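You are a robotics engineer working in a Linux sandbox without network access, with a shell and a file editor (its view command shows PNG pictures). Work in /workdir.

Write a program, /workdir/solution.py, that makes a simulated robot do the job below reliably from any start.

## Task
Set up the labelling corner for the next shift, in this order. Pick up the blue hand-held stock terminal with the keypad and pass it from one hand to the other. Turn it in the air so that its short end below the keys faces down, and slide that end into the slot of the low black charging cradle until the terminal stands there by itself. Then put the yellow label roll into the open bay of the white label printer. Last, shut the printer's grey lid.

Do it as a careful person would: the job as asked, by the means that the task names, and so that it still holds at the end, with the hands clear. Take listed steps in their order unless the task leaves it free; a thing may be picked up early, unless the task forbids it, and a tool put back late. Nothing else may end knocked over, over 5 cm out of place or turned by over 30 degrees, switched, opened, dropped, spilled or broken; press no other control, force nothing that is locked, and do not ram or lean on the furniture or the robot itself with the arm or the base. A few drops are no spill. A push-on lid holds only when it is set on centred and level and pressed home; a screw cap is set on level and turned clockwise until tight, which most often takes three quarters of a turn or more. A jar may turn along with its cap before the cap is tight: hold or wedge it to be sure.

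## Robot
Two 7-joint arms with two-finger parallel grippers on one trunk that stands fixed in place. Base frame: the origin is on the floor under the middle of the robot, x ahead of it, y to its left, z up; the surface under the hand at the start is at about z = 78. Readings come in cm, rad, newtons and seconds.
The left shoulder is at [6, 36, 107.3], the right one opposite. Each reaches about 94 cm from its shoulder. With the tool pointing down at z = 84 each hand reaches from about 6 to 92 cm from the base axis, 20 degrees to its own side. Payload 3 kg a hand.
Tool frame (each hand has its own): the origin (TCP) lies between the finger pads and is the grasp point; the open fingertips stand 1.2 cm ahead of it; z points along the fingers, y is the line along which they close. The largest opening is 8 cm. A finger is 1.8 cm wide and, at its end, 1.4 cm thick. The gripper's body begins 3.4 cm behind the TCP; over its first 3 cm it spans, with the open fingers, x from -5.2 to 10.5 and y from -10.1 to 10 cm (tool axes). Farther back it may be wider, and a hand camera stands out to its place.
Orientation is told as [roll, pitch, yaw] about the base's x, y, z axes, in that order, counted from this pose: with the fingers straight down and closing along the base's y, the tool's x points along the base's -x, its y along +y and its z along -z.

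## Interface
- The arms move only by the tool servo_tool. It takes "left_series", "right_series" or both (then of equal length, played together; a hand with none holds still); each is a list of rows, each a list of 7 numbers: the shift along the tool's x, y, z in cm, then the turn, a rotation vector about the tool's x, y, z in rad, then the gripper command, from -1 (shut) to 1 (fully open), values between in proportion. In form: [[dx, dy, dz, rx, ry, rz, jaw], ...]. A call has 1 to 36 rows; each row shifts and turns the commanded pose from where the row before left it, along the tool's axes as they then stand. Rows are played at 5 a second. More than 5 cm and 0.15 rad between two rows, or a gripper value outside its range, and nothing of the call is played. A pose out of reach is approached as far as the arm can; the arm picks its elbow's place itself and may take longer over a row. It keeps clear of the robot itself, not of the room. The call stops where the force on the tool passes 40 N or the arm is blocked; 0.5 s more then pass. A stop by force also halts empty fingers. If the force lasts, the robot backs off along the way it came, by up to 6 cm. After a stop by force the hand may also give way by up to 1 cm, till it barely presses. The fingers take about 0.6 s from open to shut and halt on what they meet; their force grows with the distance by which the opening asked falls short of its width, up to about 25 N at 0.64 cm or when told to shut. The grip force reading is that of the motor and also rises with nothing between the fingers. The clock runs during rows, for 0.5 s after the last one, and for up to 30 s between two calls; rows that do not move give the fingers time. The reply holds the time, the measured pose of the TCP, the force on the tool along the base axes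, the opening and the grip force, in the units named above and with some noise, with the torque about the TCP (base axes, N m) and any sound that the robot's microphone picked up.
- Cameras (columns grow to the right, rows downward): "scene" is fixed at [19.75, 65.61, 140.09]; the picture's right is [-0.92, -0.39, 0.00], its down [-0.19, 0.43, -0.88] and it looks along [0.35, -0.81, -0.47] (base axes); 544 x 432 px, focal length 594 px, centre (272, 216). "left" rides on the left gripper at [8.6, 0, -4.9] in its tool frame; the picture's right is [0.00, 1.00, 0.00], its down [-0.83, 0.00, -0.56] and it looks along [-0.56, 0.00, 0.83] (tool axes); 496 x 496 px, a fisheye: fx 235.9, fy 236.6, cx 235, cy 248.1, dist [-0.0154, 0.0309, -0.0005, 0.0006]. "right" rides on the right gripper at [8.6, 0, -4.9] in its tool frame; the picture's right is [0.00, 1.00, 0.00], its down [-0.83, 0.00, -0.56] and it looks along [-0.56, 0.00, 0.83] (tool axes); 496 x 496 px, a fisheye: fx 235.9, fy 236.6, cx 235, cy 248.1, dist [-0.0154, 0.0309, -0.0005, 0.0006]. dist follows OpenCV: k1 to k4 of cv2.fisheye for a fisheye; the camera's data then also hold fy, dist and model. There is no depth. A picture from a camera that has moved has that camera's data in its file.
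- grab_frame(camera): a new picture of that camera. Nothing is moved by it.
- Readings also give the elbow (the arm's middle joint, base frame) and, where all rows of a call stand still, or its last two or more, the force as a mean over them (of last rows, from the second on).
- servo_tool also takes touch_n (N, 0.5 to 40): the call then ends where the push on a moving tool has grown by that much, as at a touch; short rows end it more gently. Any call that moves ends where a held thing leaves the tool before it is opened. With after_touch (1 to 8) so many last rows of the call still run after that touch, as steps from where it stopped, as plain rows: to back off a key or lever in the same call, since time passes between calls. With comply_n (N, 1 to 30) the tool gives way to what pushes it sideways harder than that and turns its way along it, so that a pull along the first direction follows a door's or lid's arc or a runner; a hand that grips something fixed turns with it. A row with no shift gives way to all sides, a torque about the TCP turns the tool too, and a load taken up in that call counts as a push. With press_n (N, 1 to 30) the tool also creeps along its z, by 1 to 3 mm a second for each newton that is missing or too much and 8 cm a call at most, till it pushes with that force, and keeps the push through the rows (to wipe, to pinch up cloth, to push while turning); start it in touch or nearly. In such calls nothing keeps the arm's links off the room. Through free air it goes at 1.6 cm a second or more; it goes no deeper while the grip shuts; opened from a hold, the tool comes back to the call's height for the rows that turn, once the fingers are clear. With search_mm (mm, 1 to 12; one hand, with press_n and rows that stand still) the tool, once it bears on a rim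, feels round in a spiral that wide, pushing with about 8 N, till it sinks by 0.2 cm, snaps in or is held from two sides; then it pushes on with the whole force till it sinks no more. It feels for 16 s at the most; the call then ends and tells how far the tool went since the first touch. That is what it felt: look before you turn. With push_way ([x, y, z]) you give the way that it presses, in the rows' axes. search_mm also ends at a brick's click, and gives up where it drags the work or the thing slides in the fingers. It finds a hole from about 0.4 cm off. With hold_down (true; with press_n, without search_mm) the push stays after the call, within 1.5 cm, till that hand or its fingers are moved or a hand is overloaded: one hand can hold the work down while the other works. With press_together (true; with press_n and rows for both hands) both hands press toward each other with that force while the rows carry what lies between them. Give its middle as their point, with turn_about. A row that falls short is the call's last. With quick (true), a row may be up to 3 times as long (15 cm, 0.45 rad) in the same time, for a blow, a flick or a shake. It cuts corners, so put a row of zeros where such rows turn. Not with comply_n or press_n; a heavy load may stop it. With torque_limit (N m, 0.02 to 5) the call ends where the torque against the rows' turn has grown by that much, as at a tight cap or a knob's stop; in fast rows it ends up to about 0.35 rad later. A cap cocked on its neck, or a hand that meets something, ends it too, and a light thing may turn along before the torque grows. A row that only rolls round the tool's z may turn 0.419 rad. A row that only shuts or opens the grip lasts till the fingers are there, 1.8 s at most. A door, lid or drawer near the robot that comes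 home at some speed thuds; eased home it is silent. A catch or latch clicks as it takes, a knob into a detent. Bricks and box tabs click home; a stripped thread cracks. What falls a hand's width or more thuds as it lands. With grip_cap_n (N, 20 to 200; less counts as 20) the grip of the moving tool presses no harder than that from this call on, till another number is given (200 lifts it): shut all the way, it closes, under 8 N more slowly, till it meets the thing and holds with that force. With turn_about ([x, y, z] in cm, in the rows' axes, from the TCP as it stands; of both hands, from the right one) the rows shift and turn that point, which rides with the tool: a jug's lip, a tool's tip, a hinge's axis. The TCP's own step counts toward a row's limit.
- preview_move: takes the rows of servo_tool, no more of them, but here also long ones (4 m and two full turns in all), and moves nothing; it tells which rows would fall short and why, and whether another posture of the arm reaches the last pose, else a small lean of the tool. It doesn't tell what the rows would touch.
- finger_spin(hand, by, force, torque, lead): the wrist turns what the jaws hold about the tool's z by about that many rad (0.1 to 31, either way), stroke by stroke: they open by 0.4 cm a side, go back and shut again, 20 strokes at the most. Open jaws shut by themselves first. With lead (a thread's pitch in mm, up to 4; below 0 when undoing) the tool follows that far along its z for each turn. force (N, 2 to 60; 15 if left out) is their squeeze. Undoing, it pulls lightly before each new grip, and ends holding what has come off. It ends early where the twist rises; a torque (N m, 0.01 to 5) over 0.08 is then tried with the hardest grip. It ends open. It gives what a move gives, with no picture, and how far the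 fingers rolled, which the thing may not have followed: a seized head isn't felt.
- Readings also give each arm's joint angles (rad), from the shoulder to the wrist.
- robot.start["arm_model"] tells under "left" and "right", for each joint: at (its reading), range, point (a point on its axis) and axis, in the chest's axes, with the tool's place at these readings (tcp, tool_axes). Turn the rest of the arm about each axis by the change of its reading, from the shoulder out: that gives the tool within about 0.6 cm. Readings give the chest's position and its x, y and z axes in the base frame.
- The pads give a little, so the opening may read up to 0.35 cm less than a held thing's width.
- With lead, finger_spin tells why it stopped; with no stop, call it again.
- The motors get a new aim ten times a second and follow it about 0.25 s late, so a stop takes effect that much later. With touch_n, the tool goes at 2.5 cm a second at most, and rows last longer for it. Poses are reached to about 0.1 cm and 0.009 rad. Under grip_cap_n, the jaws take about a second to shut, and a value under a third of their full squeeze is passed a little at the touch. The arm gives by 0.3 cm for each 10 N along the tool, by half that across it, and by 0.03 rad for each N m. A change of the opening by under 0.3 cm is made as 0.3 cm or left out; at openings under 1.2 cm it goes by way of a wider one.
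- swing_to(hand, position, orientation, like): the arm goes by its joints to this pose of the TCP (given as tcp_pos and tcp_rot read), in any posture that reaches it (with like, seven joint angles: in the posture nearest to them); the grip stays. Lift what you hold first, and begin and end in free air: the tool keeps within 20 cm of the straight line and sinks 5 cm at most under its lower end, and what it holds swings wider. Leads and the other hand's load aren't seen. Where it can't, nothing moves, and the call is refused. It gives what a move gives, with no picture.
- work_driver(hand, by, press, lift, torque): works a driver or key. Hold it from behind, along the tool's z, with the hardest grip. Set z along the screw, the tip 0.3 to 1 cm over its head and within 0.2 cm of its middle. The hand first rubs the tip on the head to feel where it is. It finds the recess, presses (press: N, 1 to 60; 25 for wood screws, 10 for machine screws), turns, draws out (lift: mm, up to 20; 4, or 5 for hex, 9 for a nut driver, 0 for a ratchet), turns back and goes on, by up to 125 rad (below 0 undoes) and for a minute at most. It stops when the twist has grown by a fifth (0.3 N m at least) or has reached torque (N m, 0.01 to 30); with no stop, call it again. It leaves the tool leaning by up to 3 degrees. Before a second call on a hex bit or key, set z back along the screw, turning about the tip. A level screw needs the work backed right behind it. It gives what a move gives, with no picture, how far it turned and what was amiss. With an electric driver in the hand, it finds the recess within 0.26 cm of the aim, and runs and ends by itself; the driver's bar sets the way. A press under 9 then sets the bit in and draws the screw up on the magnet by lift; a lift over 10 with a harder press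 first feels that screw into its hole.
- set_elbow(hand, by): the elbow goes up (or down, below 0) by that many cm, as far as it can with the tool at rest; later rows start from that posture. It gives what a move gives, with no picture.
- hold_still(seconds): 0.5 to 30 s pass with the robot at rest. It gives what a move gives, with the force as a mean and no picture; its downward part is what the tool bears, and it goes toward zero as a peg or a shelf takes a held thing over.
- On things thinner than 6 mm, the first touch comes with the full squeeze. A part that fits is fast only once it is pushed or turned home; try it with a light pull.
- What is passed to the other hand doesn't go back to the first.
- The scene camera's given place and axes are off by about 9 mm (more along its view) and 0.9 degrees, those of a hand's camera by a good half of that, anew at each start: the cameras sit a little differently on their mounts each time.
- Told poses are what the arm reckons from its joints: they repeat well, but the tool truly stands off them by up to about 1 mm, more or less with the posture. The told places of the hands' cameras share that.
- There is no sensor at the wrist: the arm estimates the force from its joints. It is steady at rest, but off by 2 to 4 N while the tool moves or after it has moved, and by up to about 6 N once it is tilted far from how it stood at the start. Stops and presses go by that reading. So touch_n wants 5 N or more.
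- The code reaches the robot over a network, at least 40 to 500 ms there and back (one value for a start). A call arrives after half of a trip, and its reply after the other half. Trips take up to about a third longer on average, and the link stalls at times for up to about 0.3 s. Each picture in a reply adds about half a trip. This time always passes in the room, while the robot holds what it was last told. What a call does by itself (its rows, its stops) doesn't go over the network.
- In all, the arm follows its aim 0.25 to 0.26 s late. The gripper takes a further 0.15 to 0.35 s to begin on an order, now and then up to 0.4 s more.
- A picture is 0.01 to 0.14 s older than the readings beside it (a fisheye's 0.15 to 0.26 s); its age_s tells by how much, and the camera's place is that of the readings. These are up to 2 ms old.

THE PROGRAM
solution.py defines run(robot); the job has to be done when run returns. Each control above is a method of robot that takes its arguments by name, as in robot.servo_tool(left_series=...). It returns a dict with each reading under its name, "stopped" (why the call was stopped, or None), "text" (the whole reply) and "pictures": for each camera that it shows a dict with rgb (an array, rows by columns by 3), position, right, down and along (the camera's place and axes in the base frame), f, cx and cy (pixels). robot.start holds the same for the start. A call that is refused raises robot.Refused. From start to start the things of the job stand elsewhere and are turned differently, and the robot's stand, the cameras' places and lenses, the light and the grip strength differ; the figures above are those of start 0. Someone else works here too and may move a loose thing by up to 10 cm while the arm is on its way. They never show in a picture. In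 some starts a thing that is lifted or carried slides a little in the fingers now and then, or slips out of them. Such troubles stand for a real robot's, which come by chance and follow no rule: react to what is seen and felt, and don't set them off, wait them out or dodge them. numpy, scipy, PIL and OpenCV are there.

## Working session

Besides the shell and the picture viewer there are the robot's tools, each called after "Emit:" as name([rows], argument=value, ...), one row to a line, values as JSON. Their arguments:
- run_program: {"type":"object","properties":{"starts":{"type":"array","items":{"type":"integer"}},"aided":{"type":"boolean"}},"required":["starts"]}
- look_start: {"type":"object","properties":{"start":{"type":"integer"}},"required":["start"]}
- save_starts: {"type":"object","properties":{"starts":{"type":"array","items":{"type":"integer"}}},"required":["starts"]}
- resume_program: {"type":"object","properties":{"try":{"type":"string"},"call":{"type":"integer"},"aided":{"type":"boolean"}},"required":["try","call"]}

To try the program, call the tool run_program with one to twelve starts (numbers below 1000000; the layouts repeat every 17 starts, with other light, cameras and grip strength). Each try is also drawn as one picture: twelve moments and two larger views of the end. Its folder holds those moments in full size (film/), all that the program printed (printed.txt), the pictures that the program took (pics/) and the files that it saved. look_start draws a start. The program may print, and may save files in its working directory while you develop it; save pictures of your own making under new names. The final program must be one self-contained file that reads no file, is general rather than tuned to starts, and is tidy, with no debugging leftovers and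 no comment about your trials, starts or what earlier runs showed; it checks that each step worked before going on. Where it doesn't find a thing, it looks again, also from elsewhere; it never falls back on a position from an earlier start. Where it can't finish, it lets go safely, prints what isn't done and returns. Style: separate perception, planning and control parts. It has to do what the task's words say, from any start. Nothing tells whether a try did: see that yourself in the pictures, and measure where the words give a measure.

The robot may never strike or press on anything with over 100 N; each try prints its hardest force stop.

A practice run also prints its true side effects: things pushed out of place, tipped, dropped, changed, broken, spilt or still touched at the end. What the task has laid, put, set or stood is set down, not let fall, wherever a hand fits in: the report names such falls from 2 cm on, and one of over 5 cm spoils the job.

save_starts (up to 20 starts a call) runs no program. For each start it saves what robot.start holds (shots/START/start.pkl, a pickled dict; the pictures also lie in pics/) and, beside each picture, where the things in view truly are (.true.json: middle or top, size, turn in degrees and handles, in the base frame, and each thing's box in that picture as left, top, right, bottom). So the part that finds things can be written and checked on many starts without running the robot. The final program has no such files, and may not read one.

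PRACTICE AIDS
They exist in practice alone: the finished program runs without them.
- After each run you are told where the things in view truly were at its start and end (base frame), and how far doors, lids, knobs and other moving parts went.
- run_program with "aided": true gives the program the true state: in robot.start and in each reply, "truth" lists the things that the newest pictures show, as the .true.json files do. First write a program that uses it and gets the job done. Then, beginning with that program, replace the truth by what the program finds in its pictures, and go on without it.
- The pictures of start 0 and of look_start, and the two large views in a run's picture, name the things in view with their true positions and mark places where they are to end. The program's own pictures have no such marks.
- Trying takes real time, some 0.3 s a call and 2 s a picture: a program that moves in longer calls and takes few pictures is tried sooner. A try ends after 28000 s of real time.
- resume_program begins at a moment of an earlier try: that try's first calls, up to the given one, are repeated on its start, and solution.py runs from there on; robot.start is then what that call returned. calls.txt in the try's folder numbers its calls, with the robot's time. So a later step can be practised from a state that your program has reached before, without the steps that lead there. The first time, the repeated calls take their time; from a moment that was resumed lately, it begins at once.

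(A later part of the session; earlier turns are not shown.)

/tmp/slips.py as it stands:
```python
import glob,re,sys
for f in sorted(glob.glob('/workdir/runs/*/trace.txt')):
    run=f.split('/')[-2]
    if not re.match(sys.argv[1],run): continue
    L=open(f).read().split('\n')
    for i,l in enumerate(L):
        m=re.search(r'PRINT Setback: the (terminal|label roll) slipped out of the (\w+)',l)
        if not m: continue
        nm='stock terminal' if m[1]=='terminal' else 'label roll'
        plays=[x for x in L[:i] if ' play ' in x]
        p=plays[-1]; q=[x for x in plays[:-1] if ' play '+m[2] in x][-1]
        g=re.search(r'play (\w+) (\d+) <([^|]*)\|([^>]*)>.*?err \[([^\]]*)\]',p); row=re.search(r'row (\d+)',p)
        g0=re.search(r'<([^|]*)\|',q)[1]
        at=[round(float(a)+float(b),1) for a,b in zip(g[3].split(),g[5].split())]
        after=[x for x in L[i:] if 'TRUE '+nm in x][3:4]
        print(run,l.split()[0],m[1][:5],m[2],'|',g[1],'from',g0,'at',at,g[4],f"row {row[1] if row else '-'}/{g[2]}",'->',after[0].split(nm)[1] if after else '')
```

Emit:
run_program(starts=[119,120,121,122,126,127,132,134], aided=true)

```text
start 119: the program ran to its end; ended at 434 s after 231 calls; force stops 0; side effects: none; picture: runs/031_start119/film.png
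truly, at the start (base frame, cm): stock terminal middle [44.8, 3.0, 79.2], turned -90.0 degrees; charging cradle well top [75.0, 15.0, 79.8], turned -90.0 degrees; label roll middle [49.5, -20.5, 81.1], turned -28.0 degrees; printer roll bay top [69.7, -1.0, 79.4], turned -90.0 degrees; printer lid middle [76.3, -1.0, 92.9], turned to 100.0 degrees (shut 0.0, open 100.0); price checker middle [71.0, -25.0, 88.0], turned -90.0 degrees; rubber stamp middle [45.0, -30.0, 81.9], turned -90.0 degrees; print key middle [60.2, -5.0, 87.0], slid to -0.0 (shut 0.0, open 0.2); printer power key middle [60.2, 3.0, 87.0], slid to -0.0 (shut 0.0, open 0.2); price checker clear key middle [67.2, -27.8, 81.2], slid to -0.0 (shut 0.0, open 0.2); price checker power key middle [67.2, -22.2, 81.2], slid to -0.0 (shut 0.0, open 0.2); dome cap middle [57.0, -49.3, 86.1], turned 88.0 degrees; kids wash bottle middle [60.2, -53.9, 90.8], turned -87.0 degrees; terminal one key middle [45.6, 4.8, 80.4], slid to -0.0 (shut 0.0, open 0.2); terminal four key middle [44.1, 4.8, 80.4], slid to -0.0 (shut 0.0, open 0.2); terminal seven key middle [42.6, 4.8, 80.4], slid to -0.0 (shut 0.0, open 0.2)
truly, at the end (base frame, cm): stock terminal middle [74.8, 14.9, 87.6], turned -90.0 degrees; charging cradle well top [75.0, 15.0, 79.8], turned -90.0 degrees; label roll middle [69.2, -1.1, 82.5], turned 180.0 degrees; printer lid middle [69.7, -1.1, 87.4], turned to -0.0 degrees (shut 0.0, open 100.0); kids wash bottle middle [60.2, -53.9, 90.8], turned -87.0 degrees; dome cap middle [57.0, -49.3, 86.1], turned 88.0 degrees; rubber stamp middle [45.0, -30.0, 81.9], turned -90.0 degrees; kids wash bottle middle [59.9, -64.7, 91.4], turned -100.0 degrees; dome cap middle [67.7, -53.5, 91.1], turned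 -87.0 degrees; kids wash bottle middle [62.6, -58.5, 86.3], turned -84.0 degrees; kids wash bottle middle [64.5, -49.5, 86.1], turned 88.0 degrees; kids wash bottle middle [61.7, -51.1, 81.2], turned -100.0 degrees; dome cap middle [58.2, -59.2, 81.5], turned -102.0 degrees; slotted basket middle [62.8, -62.5, 88.5], turned -90.0 degrees; dome cap middle [66.9, -66.7, 93.3], turned -100.0 degrees; kids wash bottle middle [59.6, -68.0, 86.1], turned 104.0 degrees
truly, parts that move: printer lid turns from 0 (shut) to 100 (open) degrees: 100 at the start, -0 to 100 on the way, -0 at the end; print key slides from 0 (shut) to 2 (open) mm: -0 at the start, -0 to -0 on the way, -0 at the end; printer power key slides from 0 (shut) to 2 (open) mm: -0 at the start, -0 to -0 on the way, -0 at the end; price checker clear key slides from 0 (shut) to 2 (open) mm: -0 at the start, -0 to -0 on the way, -0 at the end; price checker power key slides from 0 (shut) to 2 (open) mm: -0 at the start, -0 to -0 on the way, -0 at the end; terminal one key slides from 0 (shut) to 2 (open) mm: -0 at the start, -0 to -0 on the way, -0 at the end; terminal four key slides from 0 (shut) to 2 (open) mm: -0 at the start, -0 to -0 on the way, -0 at the end; terminal seven key slides from 0 (shut) to 2 (open) mm: -0 at the start, -0 to -0 on the way, -0 at the end
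Setback: the left hand was stopped on its way; trying again.
Setback: the left hand was stopped on its way; trying again.
Setback: the left hand was stopped on its way; trying again.
Setback: the terminal slipped out of the left hand; trying again.
This grip on the terminal won't do; laying it down to take it anew.
Setback: the label roll slipped out of the right hand; trying again.
Done: the terminal stands in its cradle, the roll is in the printer and the lid is shut.

start 120: the program ran to its end; ended at 290 s after 183 calls; force stops 0; side effects: none; picture: runs/031_start120/film.png
truly, at the start (base frame, cm): stock terminal middle [44.8, 3.0, 79.2], turned -90.0 degrees; charging cradle well top [75.0, 15.0, 79.8], turned -90.0 degrees; label roll middle [37.1, -33.0, 81.1], turned -88.0 degrees; printer roll bay top [69.7, -1.0, 79.4], turned -90.0 degrees; printer lid middle [76.3, -1.0, 92.9], turned to 100.0 degrees (shut 0.0, open 100.0); printer power key middle [60.2, 3.0, 87.0], slid to -0.0 (shut 0.0, open 0.2); kids wash bottle middle [60.2, -53.9, 90.8], turned -87.0 degrees; price checker middle [71.0, -25.0, 88.0], turned -90.0 degrees; rubber stamp middle [45.0, -30.0, 81.9], turned -90.0 degrees; dome cap middle [57.0, -49.3, 86.1], turned 88.0 degrees; dome cap middle [67.7, -53.5, 91.1], turned -87.0 degrees; print key middle [60.2, -5.0, 87.0], slid to -0.0 (shut 0.0, open 0.2); price checker clear key middle [67.2, -27.8, 81.2], slid to -0.0 (shut 0.0, open 0.2); kids wash bottle middle [64.5, -49.5, 86.1], turned 88.0 degrees; price checker power key middle [67.2, -22.2, 81.2], slid to -0.0 (shut 0.0, open 0.2); charging cradle middle [75.0, 15.0, 81.8], turned -90.0 degrees
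truly, at the end (base frame, cm): 
truly, parts that move: printer lid turns from 0 (shut) to 100 (open) degrees: 100 at the start, -0 to 100 on the way, -0 at the end; printer power key slides from 0 (shut) to 2 (open) mm: -0 at the start, -0 to -0 on the way, -0 at the end; print key slides from 0 (shut) to 2 (open) mm: -0 at the start, -0 to -0 on the way, -0 at the end; price checker clear key slides from 0 (shut) to 2 (open) mm: -0 at the start, -0 to -0 on the way, -0 at the end; price checker power key slides from 0 (shut) to 2 (open) mm: -0 at the start, -0 to -0 on the way, -0 at the end; terminal one key slides from 0 (shut) to 2 (open) mm: -0 at the start, -0 to -0 on the way, -0 at the end; terminal four key slides from 0 (shut) to 2 (open) mm: -0 at the start, -0 to -0 on the way, -0 at the end; terminal seven key slides from 0 (shut) to 2 (open) mm: -0 at the start, -0 to -0 on the way, -0 at the end
Setback: the left hand was stopped on its way; trying again.
Setback: the left hand was stopped on its way; trying again.
Setback: the left hand was stopped on its way; trying again.
Setback: the label roll slipped out of the right hand; trying again.
solution.py:953: UserWarning: Gimbal lock detected. Setting third angle to zero since it is not possible to uniquely determine all angles.
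  trace("in bay?", guess.support(), printer.inverse() @ guess.pose)
Done: the terminal stands in its cradle, the roll is in the printer and the lid is shut.

start 121: the program ran to its end; ended at 264 s after 164 calls; force stops 0; side effects: none; picture: runs/031_start121/film.png
truly, at the start (base frame, cm): stock terminal middle [44.7, 3.0, 79.2], turned -90.0 degrees; charging cradle well top [75.0, 15.0, 79.8], turned -90.0 degrees; label roll middle [24.7, -9.0, 81.1], turned -15.0 degrees; printer roll bay top [69.8, -1.0, 79.4], turned -90.0 degrees; printer lid middle [76.3, -1.0, 92.9], turned to 100.0 degrees (shut 0.0, open 100.0); printer power key middle [60.2, 3.0, 87.0], slid to -0.0 (shut 0.0, open 0.2); print key middle [60.2, -5.0, 87.0], slid to -0.0 (shut 0.0, open 0.2); price checker middle [71.0, -25.0, 88.0], turned -90.0 degrees; terminal one key middle [45.6, 4.8, 80.4], slid to -0.0 (shut 0.0, open 0.2); terminal four key middle [44.1, 4.8, 80.4], slid to -0.0 (shut 0.0, open 0.2); terminal seven key middle [42.6, 4.8, 80.4], slid to -0.0 (shut 0.0, open 0.2); terminal clear key middle [41.1, 4.8, 80.4], slid to -0.0 (shut 0.0, open 0.2); terminal two key middle [45.6, 3.0, 80.4], slid to -0.0 (shut 0.0, open 0.2); terminal five key middle [44.1, 3.0, 80.4], slid to -0.0 (shut 0.0, open 0.2); terminal eight key middle [42.6, 3.0, 80.4], slid to -0.0 (shut 0.0, open 0.2); terminal zero key middle [41.1, 3.0, 80.4], slid to -0.0 (shut 0.0, open 0.2)
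truly, at the end (base frame, cm): stock terminal middle [75.0, 15.0, 87.6], turned -90.0 degrees; charging cradle well top [75.0, 15.0, 79.8], turned -90.0 degrees; label roll middle [69.0, -1.0, 82.5], turned -15.0 degrees; printer lid middle [69.7, -1.0, 87.4], turned to -0.0 degrees (shut 0.0, open 100.0); kids wash bottle middle [60.2, -53.9, 90.8], turned -87.0 degrees; dome cap middle [57.0, -49.3, 86.1], turned 88.0 degrees; rubber stamp middle [45.0, -30.0, 81.9], turned -90.0 degrees; kids wash bottle middle [60.0, -64.7, 91.4], turned -100.0 degrees; dome cap middle [67.7, -53.5, 91.1], turned -87.0 degrees; kids wash bottle middle [62.6, -58.5, 86.3], turned -84.0 degrees; kids wash bottle middle [64.5, -49.5, 86.1], turned 88.0 degrees; kids wash bottle middle [61.7, -51.1, 81.2], turned -100.0 degrees; dome cap middle [58.2, -59.1, 81.5], turned -102.0 degrees; slotted basket middle [62.8, -62.5, 88.5], turned -90.0 degrees; kids wash bottle middle [59.6, -67.9, 86.1], turned 104.0 degrees; dome cap middle [66.9, -66.6, 93.3], turned -100.0 degrees
truly, parts that move: printer lid turns from 0 (shut) to 100 (open) degrees: 100 at the start, -0 to 100 on the way, -0 at the end; printer power key slides from 0 (shut) to 2 (open) mm: -0 at the start, -0 to -0 on the way, -0 at the end; print key slides from 0 (shut) to 2 (open) mm: -0 at the start, -0 to -0 on the way, -0 at the end; terminal one key slides from 0 (shut) to 2 (open) mm: -0 at the start, -0 to -0 on the way, -0 at the end; terminal four key slides from 0 (shut) to 2 (open) mm: -0 at the start, -0 to -0 on the way, -0 at the end; terminal seven key slides from 0 (shut) to 2 (open) mm: -0 at the start, -0 to -0 on the way, -0 at the end; terminal clear key slides from 0 (shut) to 2 (open) mm: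 -0 at the start, -0 to -0 on the way, -0 at the end; terminal two key slides from 0 (shut) to 2 (open) mm: -0 at the start, -0 to -0 on the way, -0 at the end
Setback: the label roll slipped out of the right hand; trying again.
Done: the terminal stands in its cradle, the roll is in the printer and the lid is shut.

start 122: the program ran to its end; ended at 556 s after 342 calls; force stops 0; side effects: none; picture: runs/031_start122/film.png
truly, at the start (base frame, cm): stock terminal middle [44.8, 3.0, 79.2], turned -90.0 degrees; charging cradle well top [75.0, 15.0, 79.8], turned -90.0 degrees; label roll middle [36.3, -12.1, 81.1], turned -34.0 degrees; printer roll bay top [69.7, -1.0, 79.4], turned -90.0 degrees; printer lid middle [76.3, -1.0, 92.9], turned to 100.0 degrees (shut 0.0, open 100.0); print key middle [60.2, -5.0, 87.0], slid to -0.0 (shut 0.0, open 0.2); printer power key middle [60.2, 3.0, 87.0], slid to -0.0 (shut 0.0, open 0.2); price checker middle [71.0, -25.0, 88.0], turned -90.0 degrees; rubber stamp middle [45.0, -30.0, 81.9], turned -90.0 degrees; price checker power key middle [67.2, -22.2, 81.2], slid to -0.0 (shut 0.0, open 0.2); terminal one key middle [45.6, 4.8, 80.4], slid to -0.0 (shut 0.0, open 0.2); terminal four key middle [44.1, 4.8, 80.4], slid to -0.0 (shut 0.0, open 0.2); terminal seven key middle [42.6, 4.8, 80.4], slid to -0.0 (shut 0.0, open 0.2); price checker clear key middle [67.2, -27.8, 81.2], slid to -0.0 (shut 0.0, open 0.2); terminal clear key middle [41.1, 4.8, 80.4], slid to -0.0 (shut 0.0, open 0.2); terminal two key middle [45.6, 3.0, 80.4], slid to -0.0 (shut 0.0, open 0.2)
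truly, at the end (base frame, cm): stock terminal middle [74.9, 14.9, 87.6], turned -90.0 degrees; charging cradle well top [75.0, 15.0, 79.8], turned -90.0 degrees; printer lid middle [69.8, -1.0, 87.4], turned to -0.0 degrees (shut 0.0, open 100.0); kids wash bottle middle [60.2, -53.9, 90.8], turned -87.0 degrees; dome cap middle [57.0, -49.3, 86.1], turned 88.0 degrees; rubber stamp middle [45.0, -30.0, 81.9], turned -90.0 degrees; kids wash bottle middle [59.9, -64.7, 91.4], turned -100.0 degrees; dome cap middle [67.7, -53.5, 91.1], turned -87.0 degrees; kids wash bottle middle [62.6, -58.5, 86.3], turned -84.0 degrees; kids wash bottle middle [64.5, -49.5, 86.1], turned 88.0 degrees; kids wash bottle middle [61.7, -51.1, 81.2], turned -100.0 degrees; dome cap middle [58.2, -59.2, 81.5], turned -102.0 degrees; slotted basket middle [62.8, -62.5, 88.5], turned -90.0 degrees; dome cap middle [66.9, -66.7, 93.3], turned -100.0 degrees; kids wash bottle middle [59.6, -68.0, 86.1], turned 104.0 degrees; dome cap middle [70.0, -57.7, 85.6], turned -84.0 degrees
truly, parts that move: printer lid turns from 0 (shut) to 100 (open) degrees: 100 at the start, -0 to 100 on the way, -0 at the end; print key slides from 0 (shut) to 2 (open) mm: -0 at the start, -0 to -0 on the way, -0 at the end; printer power key slides from 0 (shut) to 2 (open) mm: -0 at the start, -0 to -0 on the way, -0 at the end; price checker power key slides from 0 (shut) to 2 (open) mm: -0 at the start, -0 to -0 on the way, -0 at the end; terminal one key slides from 0 (shut) to 2 (open) mm: -0 at the start, -0 to -0 on the way, -0 at the end; terminal four key slides from 0 (shut) to 2 (open) mm: -0 at the start, -0 to -0 on the way, -0 at the end; terminal seven key slides from 0 (shut) to 2 (open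) mm: -0 at the start, -0 to -0 on the way, -0 at the end; price checker clear key slides from 0 (shut) to 2 (open) mm: -0 at the start, -0 to -0 on the way, -0 at the end
Setback: the left hand was stopped on its way; trying again.
Setback: the terminal slipped out of the left hand; trying again.
Setback: the terminal slipped out of the left hand; trying again.
This grip on the terminal won't do; laying it down to take it anew.
Setback: the terminal slipped out of the left hand; trying again.
Setback: the left hand fell short of where it should go; trying again.
This grip on the terminal won't do; laying it down to take it anew.
Setback: the terminal slipped out of the left hand; trying again.
Setback: the left hand fell short of where it should go; trying again.
This grip on the terminal won't do; laying it down to take it anew.
Setback: the label roll slipped out of the right hand; trying again.
Done: the terminal stands in its cradle, the roll is in the printer and the lid is shut.

start 126: the program ran to its end; ended at 326 s after 178 calls; force stops 0; side effects: none; picture: runs/031_start126/film.png
truly, at the start (base frame, cm): stock terminal middle [49.8, 3.0, 79.2], turned -90.0 degrees; charging cradle well top [80.0, 15.0, 79.8], turned -90.0 degrees; label roll middle [44.6, -10.3, 81.1], turned -57.0 degrees; printer lid middle [81.3, -1.0, 92.9], turned to 100.0 degrees (shut 0.0, open 100.0); printer power key middle [65.2, 3.0, 87.0], slid to -0.0 (shut 0.0, open 0.2); terminal seven key middle [47.6, 4.8, 80.4], slid to -0.0 (shut 0.0, open 0.2); terminal clear key middle [46.1, 4.8, 80.4], slid to -0.0 (shut 0.0, open 0.2); terminal five key middle [49.1, 3.0, 80.4], slid to -0.0 (shut 0.0, open 0.2); terminal zero key middle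 [46.1, 3.0, 80.4], slid to -0.0 (shut 0.0, open 0.2); terminal six key middle [49.1, 1.2, 80.4], slid to -0.0 (shut 0.0, open 0.2); terminal nine key middle [47.6, 1.2, 80.4], slid to -0.0 (shut 0.0, open 0.2); terminal enter key middle [46.1, 1.2, 80.4], slid to -0.0 (shut 0.0, open 0.2); rubber stamp middle [50.0, -30.0, 81.9], turned -90.0 degrees; print key middle [65.2, -5.0, 87.0], slid to -0.0 (shut 0.0, open 0.2); dome cap middle [62.0, -49.3, 86.1], turned 88.0 degrees; kids wash bottle middle [65.2, -53.9, 90.8], turned -87.0 degrees
truly, at the end (base frame, cm): stock terminal middle [79.8, 14.9, 87.6], turned -90.0 degrees; label roll middle [74.5, -1.0, 82.5], turned -57.0 degrees; printer lid middle [74.7, -1.0, 87.4], turned to -0.0 degrees (shut 0.0, open 100.0); kids wash bottle middle [65.2, -53.9, 90.8], turned -87.0 degrees; dome cap middle [62.0, -49.3, 86.1], turned 88.0 degrees; rubber stamp middle [50.0, -30.0, 81.9], turned -90.0 degrees; kids wash bottle middle [64.9, -64.7, 91.4], turned -100.0 degrees; kids wash bottle middle [67.6, -58.5, 86.3], turned -84.0 degrees; dome cap middle [72.7, -53.5, 91.1], turned -87.0 degrees; kids wash bottle middle [66.7, -51.1, 81.2], turned -100.0 degrees; kids wash bottle middle [69.5, -49.5, 86.1], turned 88.0 degrees; dome cap middle [63.2, -59.2, 81.5], turned -102.0 degrees; slotted basket middle [67.8, -62.5, 88.5], turned -90.0 degrees; dome cap middle [71.9, -66.7, 93.3], turned -100.0 degrees
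truly, parts that move: printer lid turns from 0 (shut) to 100 (open) degrees: 100 at the start, -0 to 100 on the way, -0 at the end; printer power key slides from 0 (shut) to 2 (open) mm: -0 at the start, -0 to -0 on the way, -0 at the end; terminal seven key slides from 0 (shut) to 2 (open) mm: -0 at the start, -0 to -0 on the way, -0 at the end; terminal clear key slides from 0 (shut) to 2 (open) mm: -0 at the start, -0 to -0 on the way, -0 at the end; terminal five key slides from 0 (shut) to 2 (open) mm: -0 at the start, -0 to -0 on the way, -0 at the end; terminal zero key slides from 0 (shut) to 2 (open) mm: -0 at the start, -0 to -0 on the way, -0 at the end; terminal six key slides from 0 (shut) to 2 (open) mm: -0 at the start, -0 to -0 on the way, -0 at the end; terminal nine key slides from 0 (shut) to 2 (open) mm: -0 at the start, -0 to -0 on the way, -0 at the end
Setback: the left hand was stopped on its way; trying again.
Setback: the left hand was stopped on its way; trying again.
Setback: the left hand was stopped on its way; trying again.
Setback: the label roll slipped out of the right hand; trying again.
Done: the terminal stands in its cradle, the roll is in the printer and the lid is shut.

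start 127: the program ran to its end; ended at 523 s after 300 calls; force stops 0; side effects: none; picture: runs/031_start127/film.png
truly, at the start (base frame, cm): stock terminal middle [44.7, -2.0, 79.2], turned -90.0 degrees; charging cradle well top [75.0, 10.0, 79.8], turned -90.0 degrees; label roll middle [24.5, -24.2, 81.1], turned 129.0 degrees; printer roll bay top [69.8, -6.0, 79.4], turned -90.0 degrees; printer lid middle [76.3, -6.0, 92.9], turned to 100.0 degrees (shut 0.0, open 100.0); price checker middle [71.0, -30.0, 88.0], turned -90.0 degrees; printer power key middle [60.2, -2.0, 87.0], slid to -0.0 (shut 0.0, open 0.2); kids wash bottle middle [60.2, -58.9, 90.8], turned -87.0 degrees; dome cap middle [57.0, -54.3, 86.1], turned 88.0 degrees; dome cap middle [67.7, -58.5, 91.1], turned -87.0 degrees; price checker clear key middle [67.2, -32.8, 81.2], slid to -0.0 (shut 0.0, open 0.2); kids wash bottle middle [64.5, -54.5, 86.1], turned 88.0 degrees; price checker power key middle [67.2, -27.2, 81.2], slid to -0.0 (shut 0.0, open 0.2); print key middle [60.2, -10.0, 87.0], slid to -0.0 (shut 0.0, open 0.2); rubber stamp middle [45.0, -35.0, 81.9], turned -90.0 degrees; terminal one key middle [45.6, -0.2, 80.4], slid to -0.0 (shut 0.0, open 0.2)
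truly, at the end (base frame, cm): stock terminal middle [75.0, 10.0, 87.5], turned -90.0 degrees; charging cradle well top [75.0, 10.0, 79.8], turned -90.0 degrees; printer lid middle [69.7, -6.0, 87.4], turned to -0.0 degrees (shut 0.0, open 100.0); kids wash bottle middle [60.2, -58.9, 90.8], turned -87.0 degrees; rubber stamp middle [45.0, -35.0, 81.9], turned -90.0 degrees; dome cap middle [57.0, -54.3, 86.1], turned 88.0 degrees; dome cap middle [67.7, -58.5, 91.1], turned -87.0 degrees; kids wash bottle middle [60.0, -69.7, 91.4], turned -100.0 degrees; kids wash bottle middle [64.5, -54.5, 86.1], turned 88.0 degrees; kids wash bottle middle [62.6, -63.5, 86.3], turned -84.0 degrees; kids wash bottle middle [61.7, -56.1, 81.2], turned -100.0 degrees; dome cap middle [58.2, -64.1, 81.5], turned -102.0 degrees; slotted basket middle [62.8, -67.5, 88.5], turned -90.0 degrees; price checker clear key middle [67.2, -32.8, 81.2], slid to -0.0 (shut 0.0, open 0.2); price checker middle [71.0, -30.0, 88.0], turned -90.0 degrees; dome cap middle [66.9, -71.6, 93.3], turned -100.0 degrees
truly, parts that move: printer lid turns from 0 (shut) to 100 (open) degrees: 100 at the start, -0 to 100 on the way, -0 at the end; printer power key slides from 0 (shut) to 2 (open) mm: -0 at the start, -0 to -0 on the way, -0 at the end; price checker clear key slides from 0 (shut) to 2 (open) mm: -0 at the start, -0 to -0 on the way, -0 at the end; price checker power key slides from 0 (shut) to 2 (open) mm: -0 at the start, -0 to -0 on the way, -0 at the end; print key slides from 0 (shut) to 2 (open) mm: -0 at the start, -0 to -0 on the way, -0 at the end; terminal one key slides from 0 (shut) to 2 (open) mm: -0 at the start, -0 to -0 on the way, -0 at the end; terminal four key slides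 from 0 (shut) to 2 (open) mm: -0 at the start, -0 to -0 on the way, -0 at the end; terminal seven key slides from 0 (shut) to 2 (open) mm: -0 at the start, -0 to -0 on the way, -0 at the end
Setback: the terminal slipped out of the right hand; trying again.
Setback: the terminal slipped out of the left hand; trying again.
This grip on the terminal won't do; laying it down to take it anew.
Setback: the terminal slipped out of the left hand; trying again.
Setback: the left hand was stopped on its way; trying again.
Setback: the terminal slipped out of the left hand; trying again.
Setback: the label roll slipped out of the right hand; trying again.
solution.py:953: UserWarning: Gimbal lock detected. Setting third angle to zero since it is not possible to uniquely determine all angles.
  trace("in bay?", guess.support(), printer.inverse() @ guess.pose)
Done: the terminal stands in its cradle, the roll is in the printer and the lid is shut.

start 132: the program ran to its end; ended at 390 s after 229 calls; force stops 0; side effects: none; picture: runs/031_start132/film.png
truly, at the start (base frame, cm): stock terminal middle [49.7, 8.0, 79.2], turned -90.0 degrees; charging cradle well top [80.0, 20.0, 79.8], turned -90.0 degrees; label roll middle [63.0, -26.3, 81.1], turned 20.0 degrees; printer roll bay top [74.8, 4.0, 79.4], turned -90.0 degrees; printer lid middle [81.3, 4.0, 92.9], turned to 100.0 degrees (shut 0.0, open 100.0); price checker middle [76.0, -20.0, 88.0], turned -90.0 degrees; printer power key middle [65.2, 8.0, 87.0], slid to -0.0 (shut 0.0, open 0.2); kids wash bottle middle [65.2, -48.9, 90.8], turned -87.0 degrees; dome cap middle [72.7, -48.5, 91.1], turned -87.0 degrees; terminal one key middle [50.6, 9.8, 80.4], slid to -0.0 (shut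 0.0, open 0.2); terminal four key middle [49.1, 9.8, 80.4], slid to -0.0 (shut 0.0, open 0.2); terminal seven key middle [47.6, 9.8, 80.4], slid to -0.0 (shut 0.0, open 0.2); terminal clear key middle [46.1, 9.8, 80.4], slid to -0.0 (shut 0.0, open 0.2); dome cap middle [62.0, -44.3, 86.1], turned 88.0 degrees; terminal two key middle [50.6, 8.0, 80.4], slid to -0.0 (shut 0.0, open 0.2); terminal five key middle [49.1, 8.0, 80.4], slid to -0.0 (shut 0.0, open 0.2)
truly, at the end (base frame, cm): stock terminal middle [55.1, 13.1, 85.7], turned -119.0 degrees; charging cradle well top [80.0, 20.0, 79.8], turned -90.0 degrees; label roll middle [63.0, -26.3, 81.1], turned 20.0 degrees; printer lid middle [81.3, 4.0, 92.9], turned to 100.0 degrees (shut 0.0, open 100.0); kids wash bottle middle [65.2, -48.9, 90.8], turned -87.0 degrees; dome cap middle [62.0, -44.3, 86.1], turned 88.0 degrees; kids wash bottle middle [65.0, -59.7, 91.4], turned -100.0 degrees; rubber stamp middle [50.0, -25.0, 81.9], turned -90.0 degrees; kids wash bottle middle [67.6, -53.5, 86.3], turned -84.0 degrees; terminal one key middle [54.9, 15.2, 86.6], slid to -0.0 (shut 0.0, open 0.2); terminal two key middle [54.0, 13.6, 86.6], slid to -0.0 (shut 0.0, open 0.2); dome cap middle [72.7, -48.5, 91.1], turned -87.0 degrees; terminal four key middle [54.9, 15.2, 85.1], slid to -0.0 (shut 0.0, open 0.2); kids wash bottle middle [66.7, -46.1, 81.2], turned -100.0 degrees; dome cap middle [63.2, -54.1, 81.5], turned -102.0 degrees; terminal three key middle [53.1, 12.1, 86.6], slid to -0.0 (shut 0.0, open 0.2)
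truly, parts that move: printer lid turns from 0 (shut) to 100 (open) degrees: 100 at the start, 100 to 100 on the way, 100 at the end; printer power key slides from 0 (shut) to 2 (open) mm: -0 at the start, -0 to -0 on the way, -0 at the end; terminal one key slides from 0 (shut) to 2 (open) mm: -0 at the start, -0 to -0 on the way, -0 at the end; terminal four key slides from 0 (shut) to 2 (open) mm: -0 at the start, -0 to -0 on the way, -0 at the end; terminal seven key slides from 0 (shut) to 2 (open) mm: -0 at the start, -0 to -0 on the way, -0 at the end; terminal clear key slides from 0 (shut) to 2 (open) mm: -0 at the start, -0 to -0 on the way, -0 at the end; terminal two key slides from 0 (shut) to 2 (open) mm: -0 at the start, -0 to -0 on the way, -0 at the end; terminal five key slides from 0 (shut) to 2 (open) mm: -0 at the start, -0 to -0 on the way, -0 at the end
Setback: the terminal slipped out of the left hand; trying again.
Setback: the terminal slipped out of the left hand; trying again.
This grip on the terminal won't do; laying it down to take it anew.
Setback: the terminal slipped out of the left hand; trying again.
Setback: the terminal slipped out of the left hand; trying again.
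Setback: the left hand fell short of where it should go; trying again.
Setback: the left hand fell short of where it should go; trying again.
Setback: the left hand fell short of where it should go; trying again.
Setback: the left hand fell short of where it should go; trying again.
Stopped because the left hand fell short of where it should go. Not done: docking the terminal, loading the roll, shutting the lid.

start 134: the program ran to its end; ended at 439 s after 263 calls; force stops 0; side effects: none; picture: runs/031_start134/film.png
truly, at the start (base frame, cm): stock terminal middle [49.8, 8.0, 79.2], turned -90.0 degrees; charging cradle well top [80.0, 20.0, 79.8], turned -90.0 degrees; label roll middle [64.2, -19.0, 81.1], turned -66.0 degrees; printer roll bay top [74.8, 4.0, 79.4], turned -90.0 degrees; printer lid middle [81.3, 4.0, 92.9], turned to 100.0 degrees (shut 0.0, open 100.0); kids wash bottle middle [65.2, -48.9, 90.8], turned -87.0 degrees; dome cap middle [62.0, -44.3, 86.1], turned 88.0 degrees; dome cap middle [72.7, -48.5, 91.1], turned -87.0 degrees; price checker middle [76.0, -20.0, 88.0], turned -90.0 degrees; kids wash bottle middle [69.5, -44.5, 86.1], turned 88.0 degrees; rubber stamp middle [50.0, -25.0, 81.9], turned -90.0 degrees; price checker clear key middle [72.2, -22.8, 81.2], slid to -0.0 (shut 0.0, open 0.2); price checker power key middle [72.2, -17.2, 81.2], slid to -0.0 (shut 0.0, open 0.2); kids wash bottle middle [66.7, -46.1, 81.2], turned -100.0 degrees; kids wash bottle middle [67.6, -53.5, 86.3], turned -84.0 degrees; printer power key middle [65.2, 8.0, 87.0], slid to -0.0 (shut 0.0, open 0.2)
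truly, at the end (base frame, cm): stock terminal middle [79.8, 20.1, 87.6], turned -91.0 degrees; charging cradle well top [80.0, 20.0, 79.8], turned -90.0 degrees; label roll middle [74.4, 4.1, 82.5], turned -67.0 degrees; printer lid middle [74.7, 4.0, 87.4], turned to -0.0 degrees (shut 0.0, open 100.0); kids wash bottle middle [65.2, -48.9, 90.8], turned -87.0 degrees; dome cap middle [62.0, -44.3, 86.1], turned 88.0 degrees; kids wash bottle middle [64.9, -59.7, 91.4], turned -100.0 degrees; rubber stamp middle [50.0, -25.0, 81.9], turned -90.0 degrees; kids wash bottle middle [67.6, -53.5, 86.3], turned -84.0 degrees; dome cap middle [72.7, -48.5, 91.1], turned -87.0 degrees; kids wash bottle middle [66.7, -46.1, 81.2], turned -100.0 degrees; dome cap middle [63.2, -54.2, 81.5], turned -102.0 degrees; kids wash bottle middle [69.5, -44.5, 86.1], turned 88.0 degrees; slotted basket middle [67.8, -57.5, 88.5], turned -90.0 degrees; dome cap middle [71.9, -61.7, 93.3], turned -100.0 degrees; kids wash bottle middle [66.3, -70.4, 89.3], turned -83.0 degrees
truly, parts that move: printer lid turns from 0 (shut) to 100 (open) degrees: 100 at the start, -0 to 100 on the way, -0 at the end; price checker clear key slides from 0 (shut) to 2 (open) mm: -0 at the start, -0 to -0 on the way, -0 at the end; price checker power key slides from 0 (shut) to 2 (open) mm: -0 at the start, -0 to -0 on the way, -0 at the end; printer power key slides from 0 (shut) to 2 (open) mm: -0 at the start, -0 to -0 on the way, -0 at the end; terminal one key slides from 0 (shut) to 2 (open) mm: -0 at the start, -0 to -0 on the way, -0 at the end; terminal four key slides from 0 (shut) to 2 (open) mm: -0 at the start, -0 to -0 on the way, -0 at the end; terminal seven key slides from 0 (shut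) to 2 (open) mm: -0 at the start, -0 to -0 on the way, -0 at the end; terminal clear key slides from 0 (shut) to 2 (open) mm: -0 at the start, -0 to -0 on the way, -0 at the end
Setback: the terminal slipped out of the right hand; trying again.
Setback: the terminal slipped out of the right hand; trying again.
Setback: the left hand was stopped on its way; trying again.
Setback: the terminal slipped out of the left hand; trying again.
This grip on the terminal won't do; laying it down to take it anew.
Done: the terminal stands in its cradle, the roll is in the printer and the lid is shut.
```

```bash
cd /workdir; grep -n -B4 'stopped on its way' runs/031_start120/trace.txt | cut -c1-260 | head -24; echo; python /tmp/slips.py '031_' | cut -c1-220
```

```text
183-#60 t100    TRUE label roll [37.1, -33.0, 81.1] -88.00 0
184-#61 t102    TRUE stock terminal [52.9, 13.6, 85.8] -90.00 1
185-#61 t102    TRUE label roll [37.1, -33.0, 81.1] -88.00 0
186-#61 t102 INJECT left terminal <51.78 13.14 94.45|0.0 -0.1 -90.0>
187:#61 t102 PRINT Setback: the left hand was stopped on its way; trying again.
--
198-#65 t110    TRUE label roll [37.1, -33.0, 81.1] -88.00 0
199-#66 t113    TRUE stock terminal [47.5, 5.9, 85.8] -90.00 3
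200-#66 t113    TRUE label roll [37.1, -33.0, 81.1] -88.00 0
201-#66 t113 INJECT left terminal <48.19 7.75 94.42|0.0 -0.0 -90.1>
202:#66 t113 PRINT Setback: the left hand was stopped on its way; trying again.
--
213-#70 t117    TRUE label roll [37.1, -33.0, 81.1] -88.00 0
214-#71 t119    TRUE stock terminal [50.3, 9.9, 85.8] -91.00 2
215-#71 t119    TRUE label roll [37.1, -33.0, 81.1] -88.00 0
216-#71 t119 INJECT left terminal <49.39 9.57 94.41|0.1 0.1 -89.9>
217:#71 t119 PRINT Setback: the left hand was stopped on its way; trying again.

031_start119 #84 termi left | left from 70.48 14.80 98.31 at [74.2, 14.9, 97.3] 0.1 -0.0 -89.8 row 6/6 ->  [63.2, 9.8, 80.2] -96.00 83
031_start119 #174 label right | right from 49.53 -20.38 88.15 at [46.3, -0.9, 87.3] 0.0 -0.1 -0.1 row -/9 ->  [46.1, -1.0, 81.1] -90.00 90
031_start120 #118 label right | right from 37.12 -33.00 88.12 at [46.4, -1.0, 87.3] 0.1 -0.1 -0.1 row -/23 ->  [42.3, -0.7, 81.1] -97.00 180
031_start121 #103 label right | right from 24.72 -8.95 83.63 at [24.7, -8.9, 88.1] 0.0 0.2 -0.1 row -/3 ->  [38.4, -4.1, 81.1] -15.00 0
031_start122 #65 termi left | right from 42.01 4.63 91.27 at [40.0, -43.0, 112.0] 0.0 0.0 20.0 row -/12 ->  [44.4, -1.1, 79.2] -90.00 90
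031_start122 #95 termi left | left from 49.06 -1.12 79.67 at [49.0, -1.1, 84.2] -0.1 20.0 -0.6 row -/3 ->  [45.7, 2.9, 81.0] -84.00 76
031_start122 #145 termi left | left from 41.66 4.05 84.23 at [46.5, 5.9, 94.0] -0.0 -52.2 -0.0 row 16/16 ->  [46.2, 8.6, 79.2] -93.00 90
031_start122 #198 termi left | left from 41.66 4.05 84.16 at [45.5, 5.5, 91.8] -0.0 -51.5 -0.0 row 13/16 ->  [44.5, 5.0, 79.2] -91.00 90
031_start122 #286 label right | right from 36.35 -12.05 83.61 at [36.3, -12.1, 88.0] 0.1 -0.2 0.0 row -/3 ->  [42.4, -5.1, 81.1] -34.00 0
031_start126 #119 label right | right from 44.71 -10.33 83.57 at [44.7, -10.4, 88.1] 0.3 -0.3 0.1 row -/3 ->  [49.7, -2.9, 81.1] -57.00 0
031_start127 #40 termi right | right from 43.52 -2.03 79.65 at [43.5, -2.0, 84.2] -0.2 0.3 0.4 row 3/3 ->  [44.7, -2.0, 79.2] -90.00 90
031_start127 #87 termi left | left from 41.98 4.64 91.22 at [47.0, 1.0, 94.5] 0.1 -0.0 -90.0 row -/19 ->  [54.9, 9.8, 79.2] -150.00 90
031_start127 #132 termi left | left from 41.71 -0.04 79.68 at [41.6, -0.0, 84.2] 0.2 38.4 0.3 row 3/3 ->  [37.0, 0.1, 79.2] -91.00 90
031_start127 #170 termi left | left from 52.55 10.00 93.97 at [46.5, 1.0, 94.0] -0.0 -51.8 -0.0 row -/7 ->  [48.1, 11.3, 85.7] -69.00 0
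031_start127 #236 label right | right from 24.60 -24.22 88.09 at [45.5, -6.0, 88.1] -0.1 -0.1 0.1 row -/13 ->  [59.2, -5.9, 90.1] 107.00 0
031_start132 #61 termi left | left from 41.98 4.69 91.16 at [52.0, 10.8, 94.5] 0.0 -0.0 -90.0 row -/19 ->  [56.3, 8.7, 81.5] 2.00 90
031_start132 #90 termi left | left from 56.01 14.42 83.34 at [56.0, 14.4, 87.8] -0.3 0.1 -86.7 row 3/3 ->  [56.3, 8.9, 81.5] 2.00 90
031_start132 #120 termi left | left from 56.05 14.58 87.74 at [36.0, 13.3, 87.7] 0.0 0.0 0.0 row 12/26 ->  [38.2, 9.1, 81.5] 6.00 90
031_start132 #153 termi left | left from 38.87 4.47 87.83 at [52.0, 12.6, 94.0] 0.1 -52.0 -90.0 row -/16 ->  [55.1, 13.1, 85.7] -119.00 0
031_start134 #44 termi right | right from 48.55 8.07 79.74 at [48.5, 8.0, 84.2] 0.2 0.0 -0.4 row -/3 ->  [46.6, 4.5, 79.2] -50.00 90
031_start134 #74 termi right | right from 45.63 3.74 79.72 at [45.6, 3.7, 84.2] -0.3 0.2 40.0 row -/3 ->  [44.1, 2.2, 79.2] -36.00 90
031_start134 #141 termi left | left from 79.18 19.98 97.35 at [80.0, 19.9, 97.2] 0.0 -0.0 -90.4 row 2/13 ->  [67.4, 25.3, 79.2] -43.00 90
```

```bash
cd /workdir; n=$(grep -n 'slipped out' runs/031_start132/trace.txt | tail -1 | cut -d: -f1); tail -n +$((n-4)) runs/031_start132/trace.txt | grep -v 'TRUE' | cut -c1-300 | head -70
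```

```text
#153 t256 INJECT left terminal <54.38 16.23 93.97|0.3 -51.6 -90.3>
#153 t256 PRINT Setback: the terminal slipped out of the left hand; trying again.
#154 t256 preview right <40.00 -43.00 112.00|0.0 0.0 20.0> ok
#155 t258 play left 2 <55.52 21.18 96.33|0.4 -51.8 -90.3>  err [-0.04  0.01 -0.02] w 0.00 F [ 0.2 -1.2 -0.6]  
#156 t259 play left 4 <55.48 21.19 109.00|0.4 -51.8 -90.4>  err [ 0.13  0.14 -0.03] w 0.00 F [-0.8  0.5  0.2]  
#157 t259 preview left <44.00 42.00 112.00|0.0 0.0 -20.0> ok
#158 t263 play left 12 <44.00 42.00 112.00|-0.0 -0.0 -20.0>  err [-0.11 -0.04 -0.15] w 0.00 F [ 0.5 -1.3 -0.2]  
#159 t266 swing left <44.01 41.98 111.96|-0.1 -0.1 -20.2> [ 0.25 -0.58 -0.35  2.47 -0.2   1.23 -0.33]
#160 t268 play left 4 <44.01 41.98 111.96|-0.1 -0.1 -20.2>  err [-0.02  0.02  0.02] w 7.94 F [0.6 0.4 0.7]  
#161 t271 play left 9 <53.53 14.04 103.00|0.0 6.0 10.0>  err [ 0.17 -0.04 -0.06] w 7.94 F [-1.2 -1.3 -0.9]  
#164 t274 play left 3 <57.53 22.04 103.00|0.0 6.0 -10.0>  err [ 0.06  0.06 -0.01] w 7.94 F [-1.  -0.5 -2. ]  
#166 t276 propped? 0.07 0.09 <66.20 37.49 87.23|16.8 -89.5 66.5>
#166 t276 flip? -185.09 -95.65 <66.44 38.14 85.75|-55.3 -90.0 -24.2>
#166 t276 seed terminal 1.00 0.04 <66.44 38.14 85.75|-55.3 -90.0 -24.2>
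#166 t276 propped? 0.07 0.08 <65.82 39.56 87.35|159.5 -74.9 -72.1>
#166 t276 flip? -183.37 -96.30 <67.29 38.53 85.75|-52.1 -90.0 -38.8>
#166 t276 seed terminal 1.00 0.03 <67.29 38.53 85.75|-52.1 -90.0 -38.8>
#166 t276 propped? 0.07 0.09 <67.72 39.40 86.84|-158.3 -77.8 -120.9>
#166 t276 flip? -180.61 -94.16 <67.31 38.55 85.75|-30.6 -90.0 -63.5>
#166 t276 seed terminal 1.00 0.04 <67.31 38.55 85.75|-30.6 -90.0 -63.5>
#166 t276 propped? 0.08 0.09 <67.69 39.32 86.85|-156.8 -78.2 -122.2>
#166 t276 flip? -179.07 -94.25 <67.25 38.56 85.75|-31.6 -90.0 -61.5>
#166 t276 seed terminal 1.00 0.04 <67.25 38.56 85.75|-31.6 -90.0 -61.5>
#166 t276 propped? 0.09 0.09 <69.52 38.99 85.83|-110.4 -77.7 -175.6>
#166 t276 flip? -166.28 -80.86 <68.41 38.88 85.75|84.3 -90.0 178.2>
#166 t276 seed terminal 1.00 0.09 <68.41 38.88 85.75|84.3 -90.0 178.2>
#166 t276 propped? 0.07 0.09 <67.70 39.35 86.87|-158.1 -78.0 -121.1>
#166 t276 flip? -182.32 -93.70 <66.57 37.96 85.75|-52.0 -90.0 -33.5>
#166 t276 seed terminal 1.00 0.05 <66.57 37.96 85.75|-52.0 -90.0 -33.5>
#166 t276 propped? 0.19 0.20 <60.71 6.77 78.61|0.9 5.2 -72.2>
#166 t276 flip? -92.17 -47.91 <60.58 6.67 79.20|0.0 -0.0 105.6>
#166 t276 seed terminal 0.36 0.24 <60.58 6.67 79.20|0.0 -0.0 105.6>
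#166 t276 propped? 0.29 0.29 <58.44 10.70 82.68|78.3 6.3 -110.0>
#166 t276 flip? -56.87 -57.09 <59.78 11.95 81.50|-90.0 0.0 59.1>
#166 t276 seed terminal 0.30 0.29 <59.76 11.92 81.50|90.0 -0.0 -120.7>
#166 t276 propped? 0.24 0.30 <58.13 10.65 83.14|97.9 -1.9 68.2>
#166 t276 flip? -158.28 -81.47 <58.95 10.62 81.50|-90.0 -0.0 73.4>
#166 t276 seed terminal 0.30 0.20 <58.95 10.62 81.50|-90.0 -0.0 73.4>
#166 t276 propped? 0.27 0.30 <58.60 11.84 83.37|-88.9 -3.0 -121.9>
#166 t276 flip? -137.05 -66.44 <59.46 11.39 81.50|90.0 -0.0 -120.7>
#166 t276 seed terminal 0.30 0.26 <59.46 11.39 81.50|90.0 -0.0 -120.7>
#166 t276 propped? 0.29 0.29 <58.44 10.70 82.68|-78.3 -6.3 70.0>
#166 t276 flip? -56.87 -57.09 <59.78 11.95 81.50|90.0 -0.0 -120.9>
#166 t276 seed terminal 0.30 0.29 <59.76 11.92 81.50|-90.0 0.0 59.3>
#166 t276 propped? 0.23 0.24 <59.55 8.70 79.79|-21.8 12.1 137.0>
#166 t276 flip? -111.03 -27.87 <59.49 8.71 79.20|0.0 -0.0 -43.9>
#166 t276 seed terminal 0.18 0.33 <59.49 8.71 79.20|0.0 -0.0 -43.9>
#166 t276 propped? 0.19 0.18 <58.04 9.03 79.90|4.0 6.8 106.4>
#166 t276 flip? -150.45 -59.43 <58.12 8.96 79.20|0.0 0.0 -75.1>
#166 t276 seed terminal 0.16 0.21 <58.12 8.96 79.20|0.0 0.0 -75.1>
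#166 t276 propped? 0.22 0.31 <59.38 11.66 80.96|85.2 -22.8 136.2>
#166 t276 flip? -101.54 -76.99 <58.79 12.51 81.50|-90.0 -0.0 125.7>
#166 t276 seed terminal 0.14 0.16 <58.79 12.51 81.50|-90.0 -0.0 125.7>
#166 t276 propped? 0.42 0.46 <60.81 10.45 82.09|87.7 2.0 -44.9>
#166 t276 flip? -13.22 -14.53 <60.90 10.51 81.50|-90.0 -0.0 136.0>
#166 t276 seed terminal 0.14 0.42 <60.91 10.51 81.50|90.0 0.0 -44.2>
#166 t276 propped? 0.42 0.46 <60.81 10.45 82.09|-87.7 -2.0 135.1>
#166 t276 flip? -13.22 -14.53 <60.90 10.51 81.50|90.0 0.0 -44.0>
#166 t276 seed terminal 0.14 0.42 <60.91 10.51 81.50|-90.0 -0.0 135.8>
#166 t276 propped? 0.28 0.37 <60.83 10.47 82.00|-91.9 1.8 -44.5>
#166 t276 flip? -63.81 -29.90 <60.73 10.68 81.50|90.0 0.0 -44.0>
#166 t276 seed terminal 0.14 0.33 <60.73 10.68 81.50|90.0 0.0 -44.0>
#166 t276 propped? 0.15 0.16 <60.99 12.93 78.13|-9.4 3.3 -150.0>
#166 t276 flip? -206.46 -97.81 <60.79 12.92 79.20|-0.0 0.0 32.9>
#166 t276 seed terminal 0.13 0.14 <60.79 12.92 79.20|-0.0 0.0 32.9>
#166 t276 propped? 0.14 0.14 <61.80 8.79 77.87|-27.5 -5.1 57.8>
#166 t276 flip? -154.99 -63.00 <61.10 8.82 79.20|0.0 -0.0 -124.2>
#166 t276 seed terminal 0.11 0.18 <61.10 8.82 79.20|0.0 -0.0 -124.2>
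#166 t276 propped? 0.20 0.24 <54.26 11.19 82.99|96.1 -6.6 162.5>
#166 t276 flip? -72.42 -75.47 <55.53 10.52 81.50|-90.0 0.0 -17.7>
```

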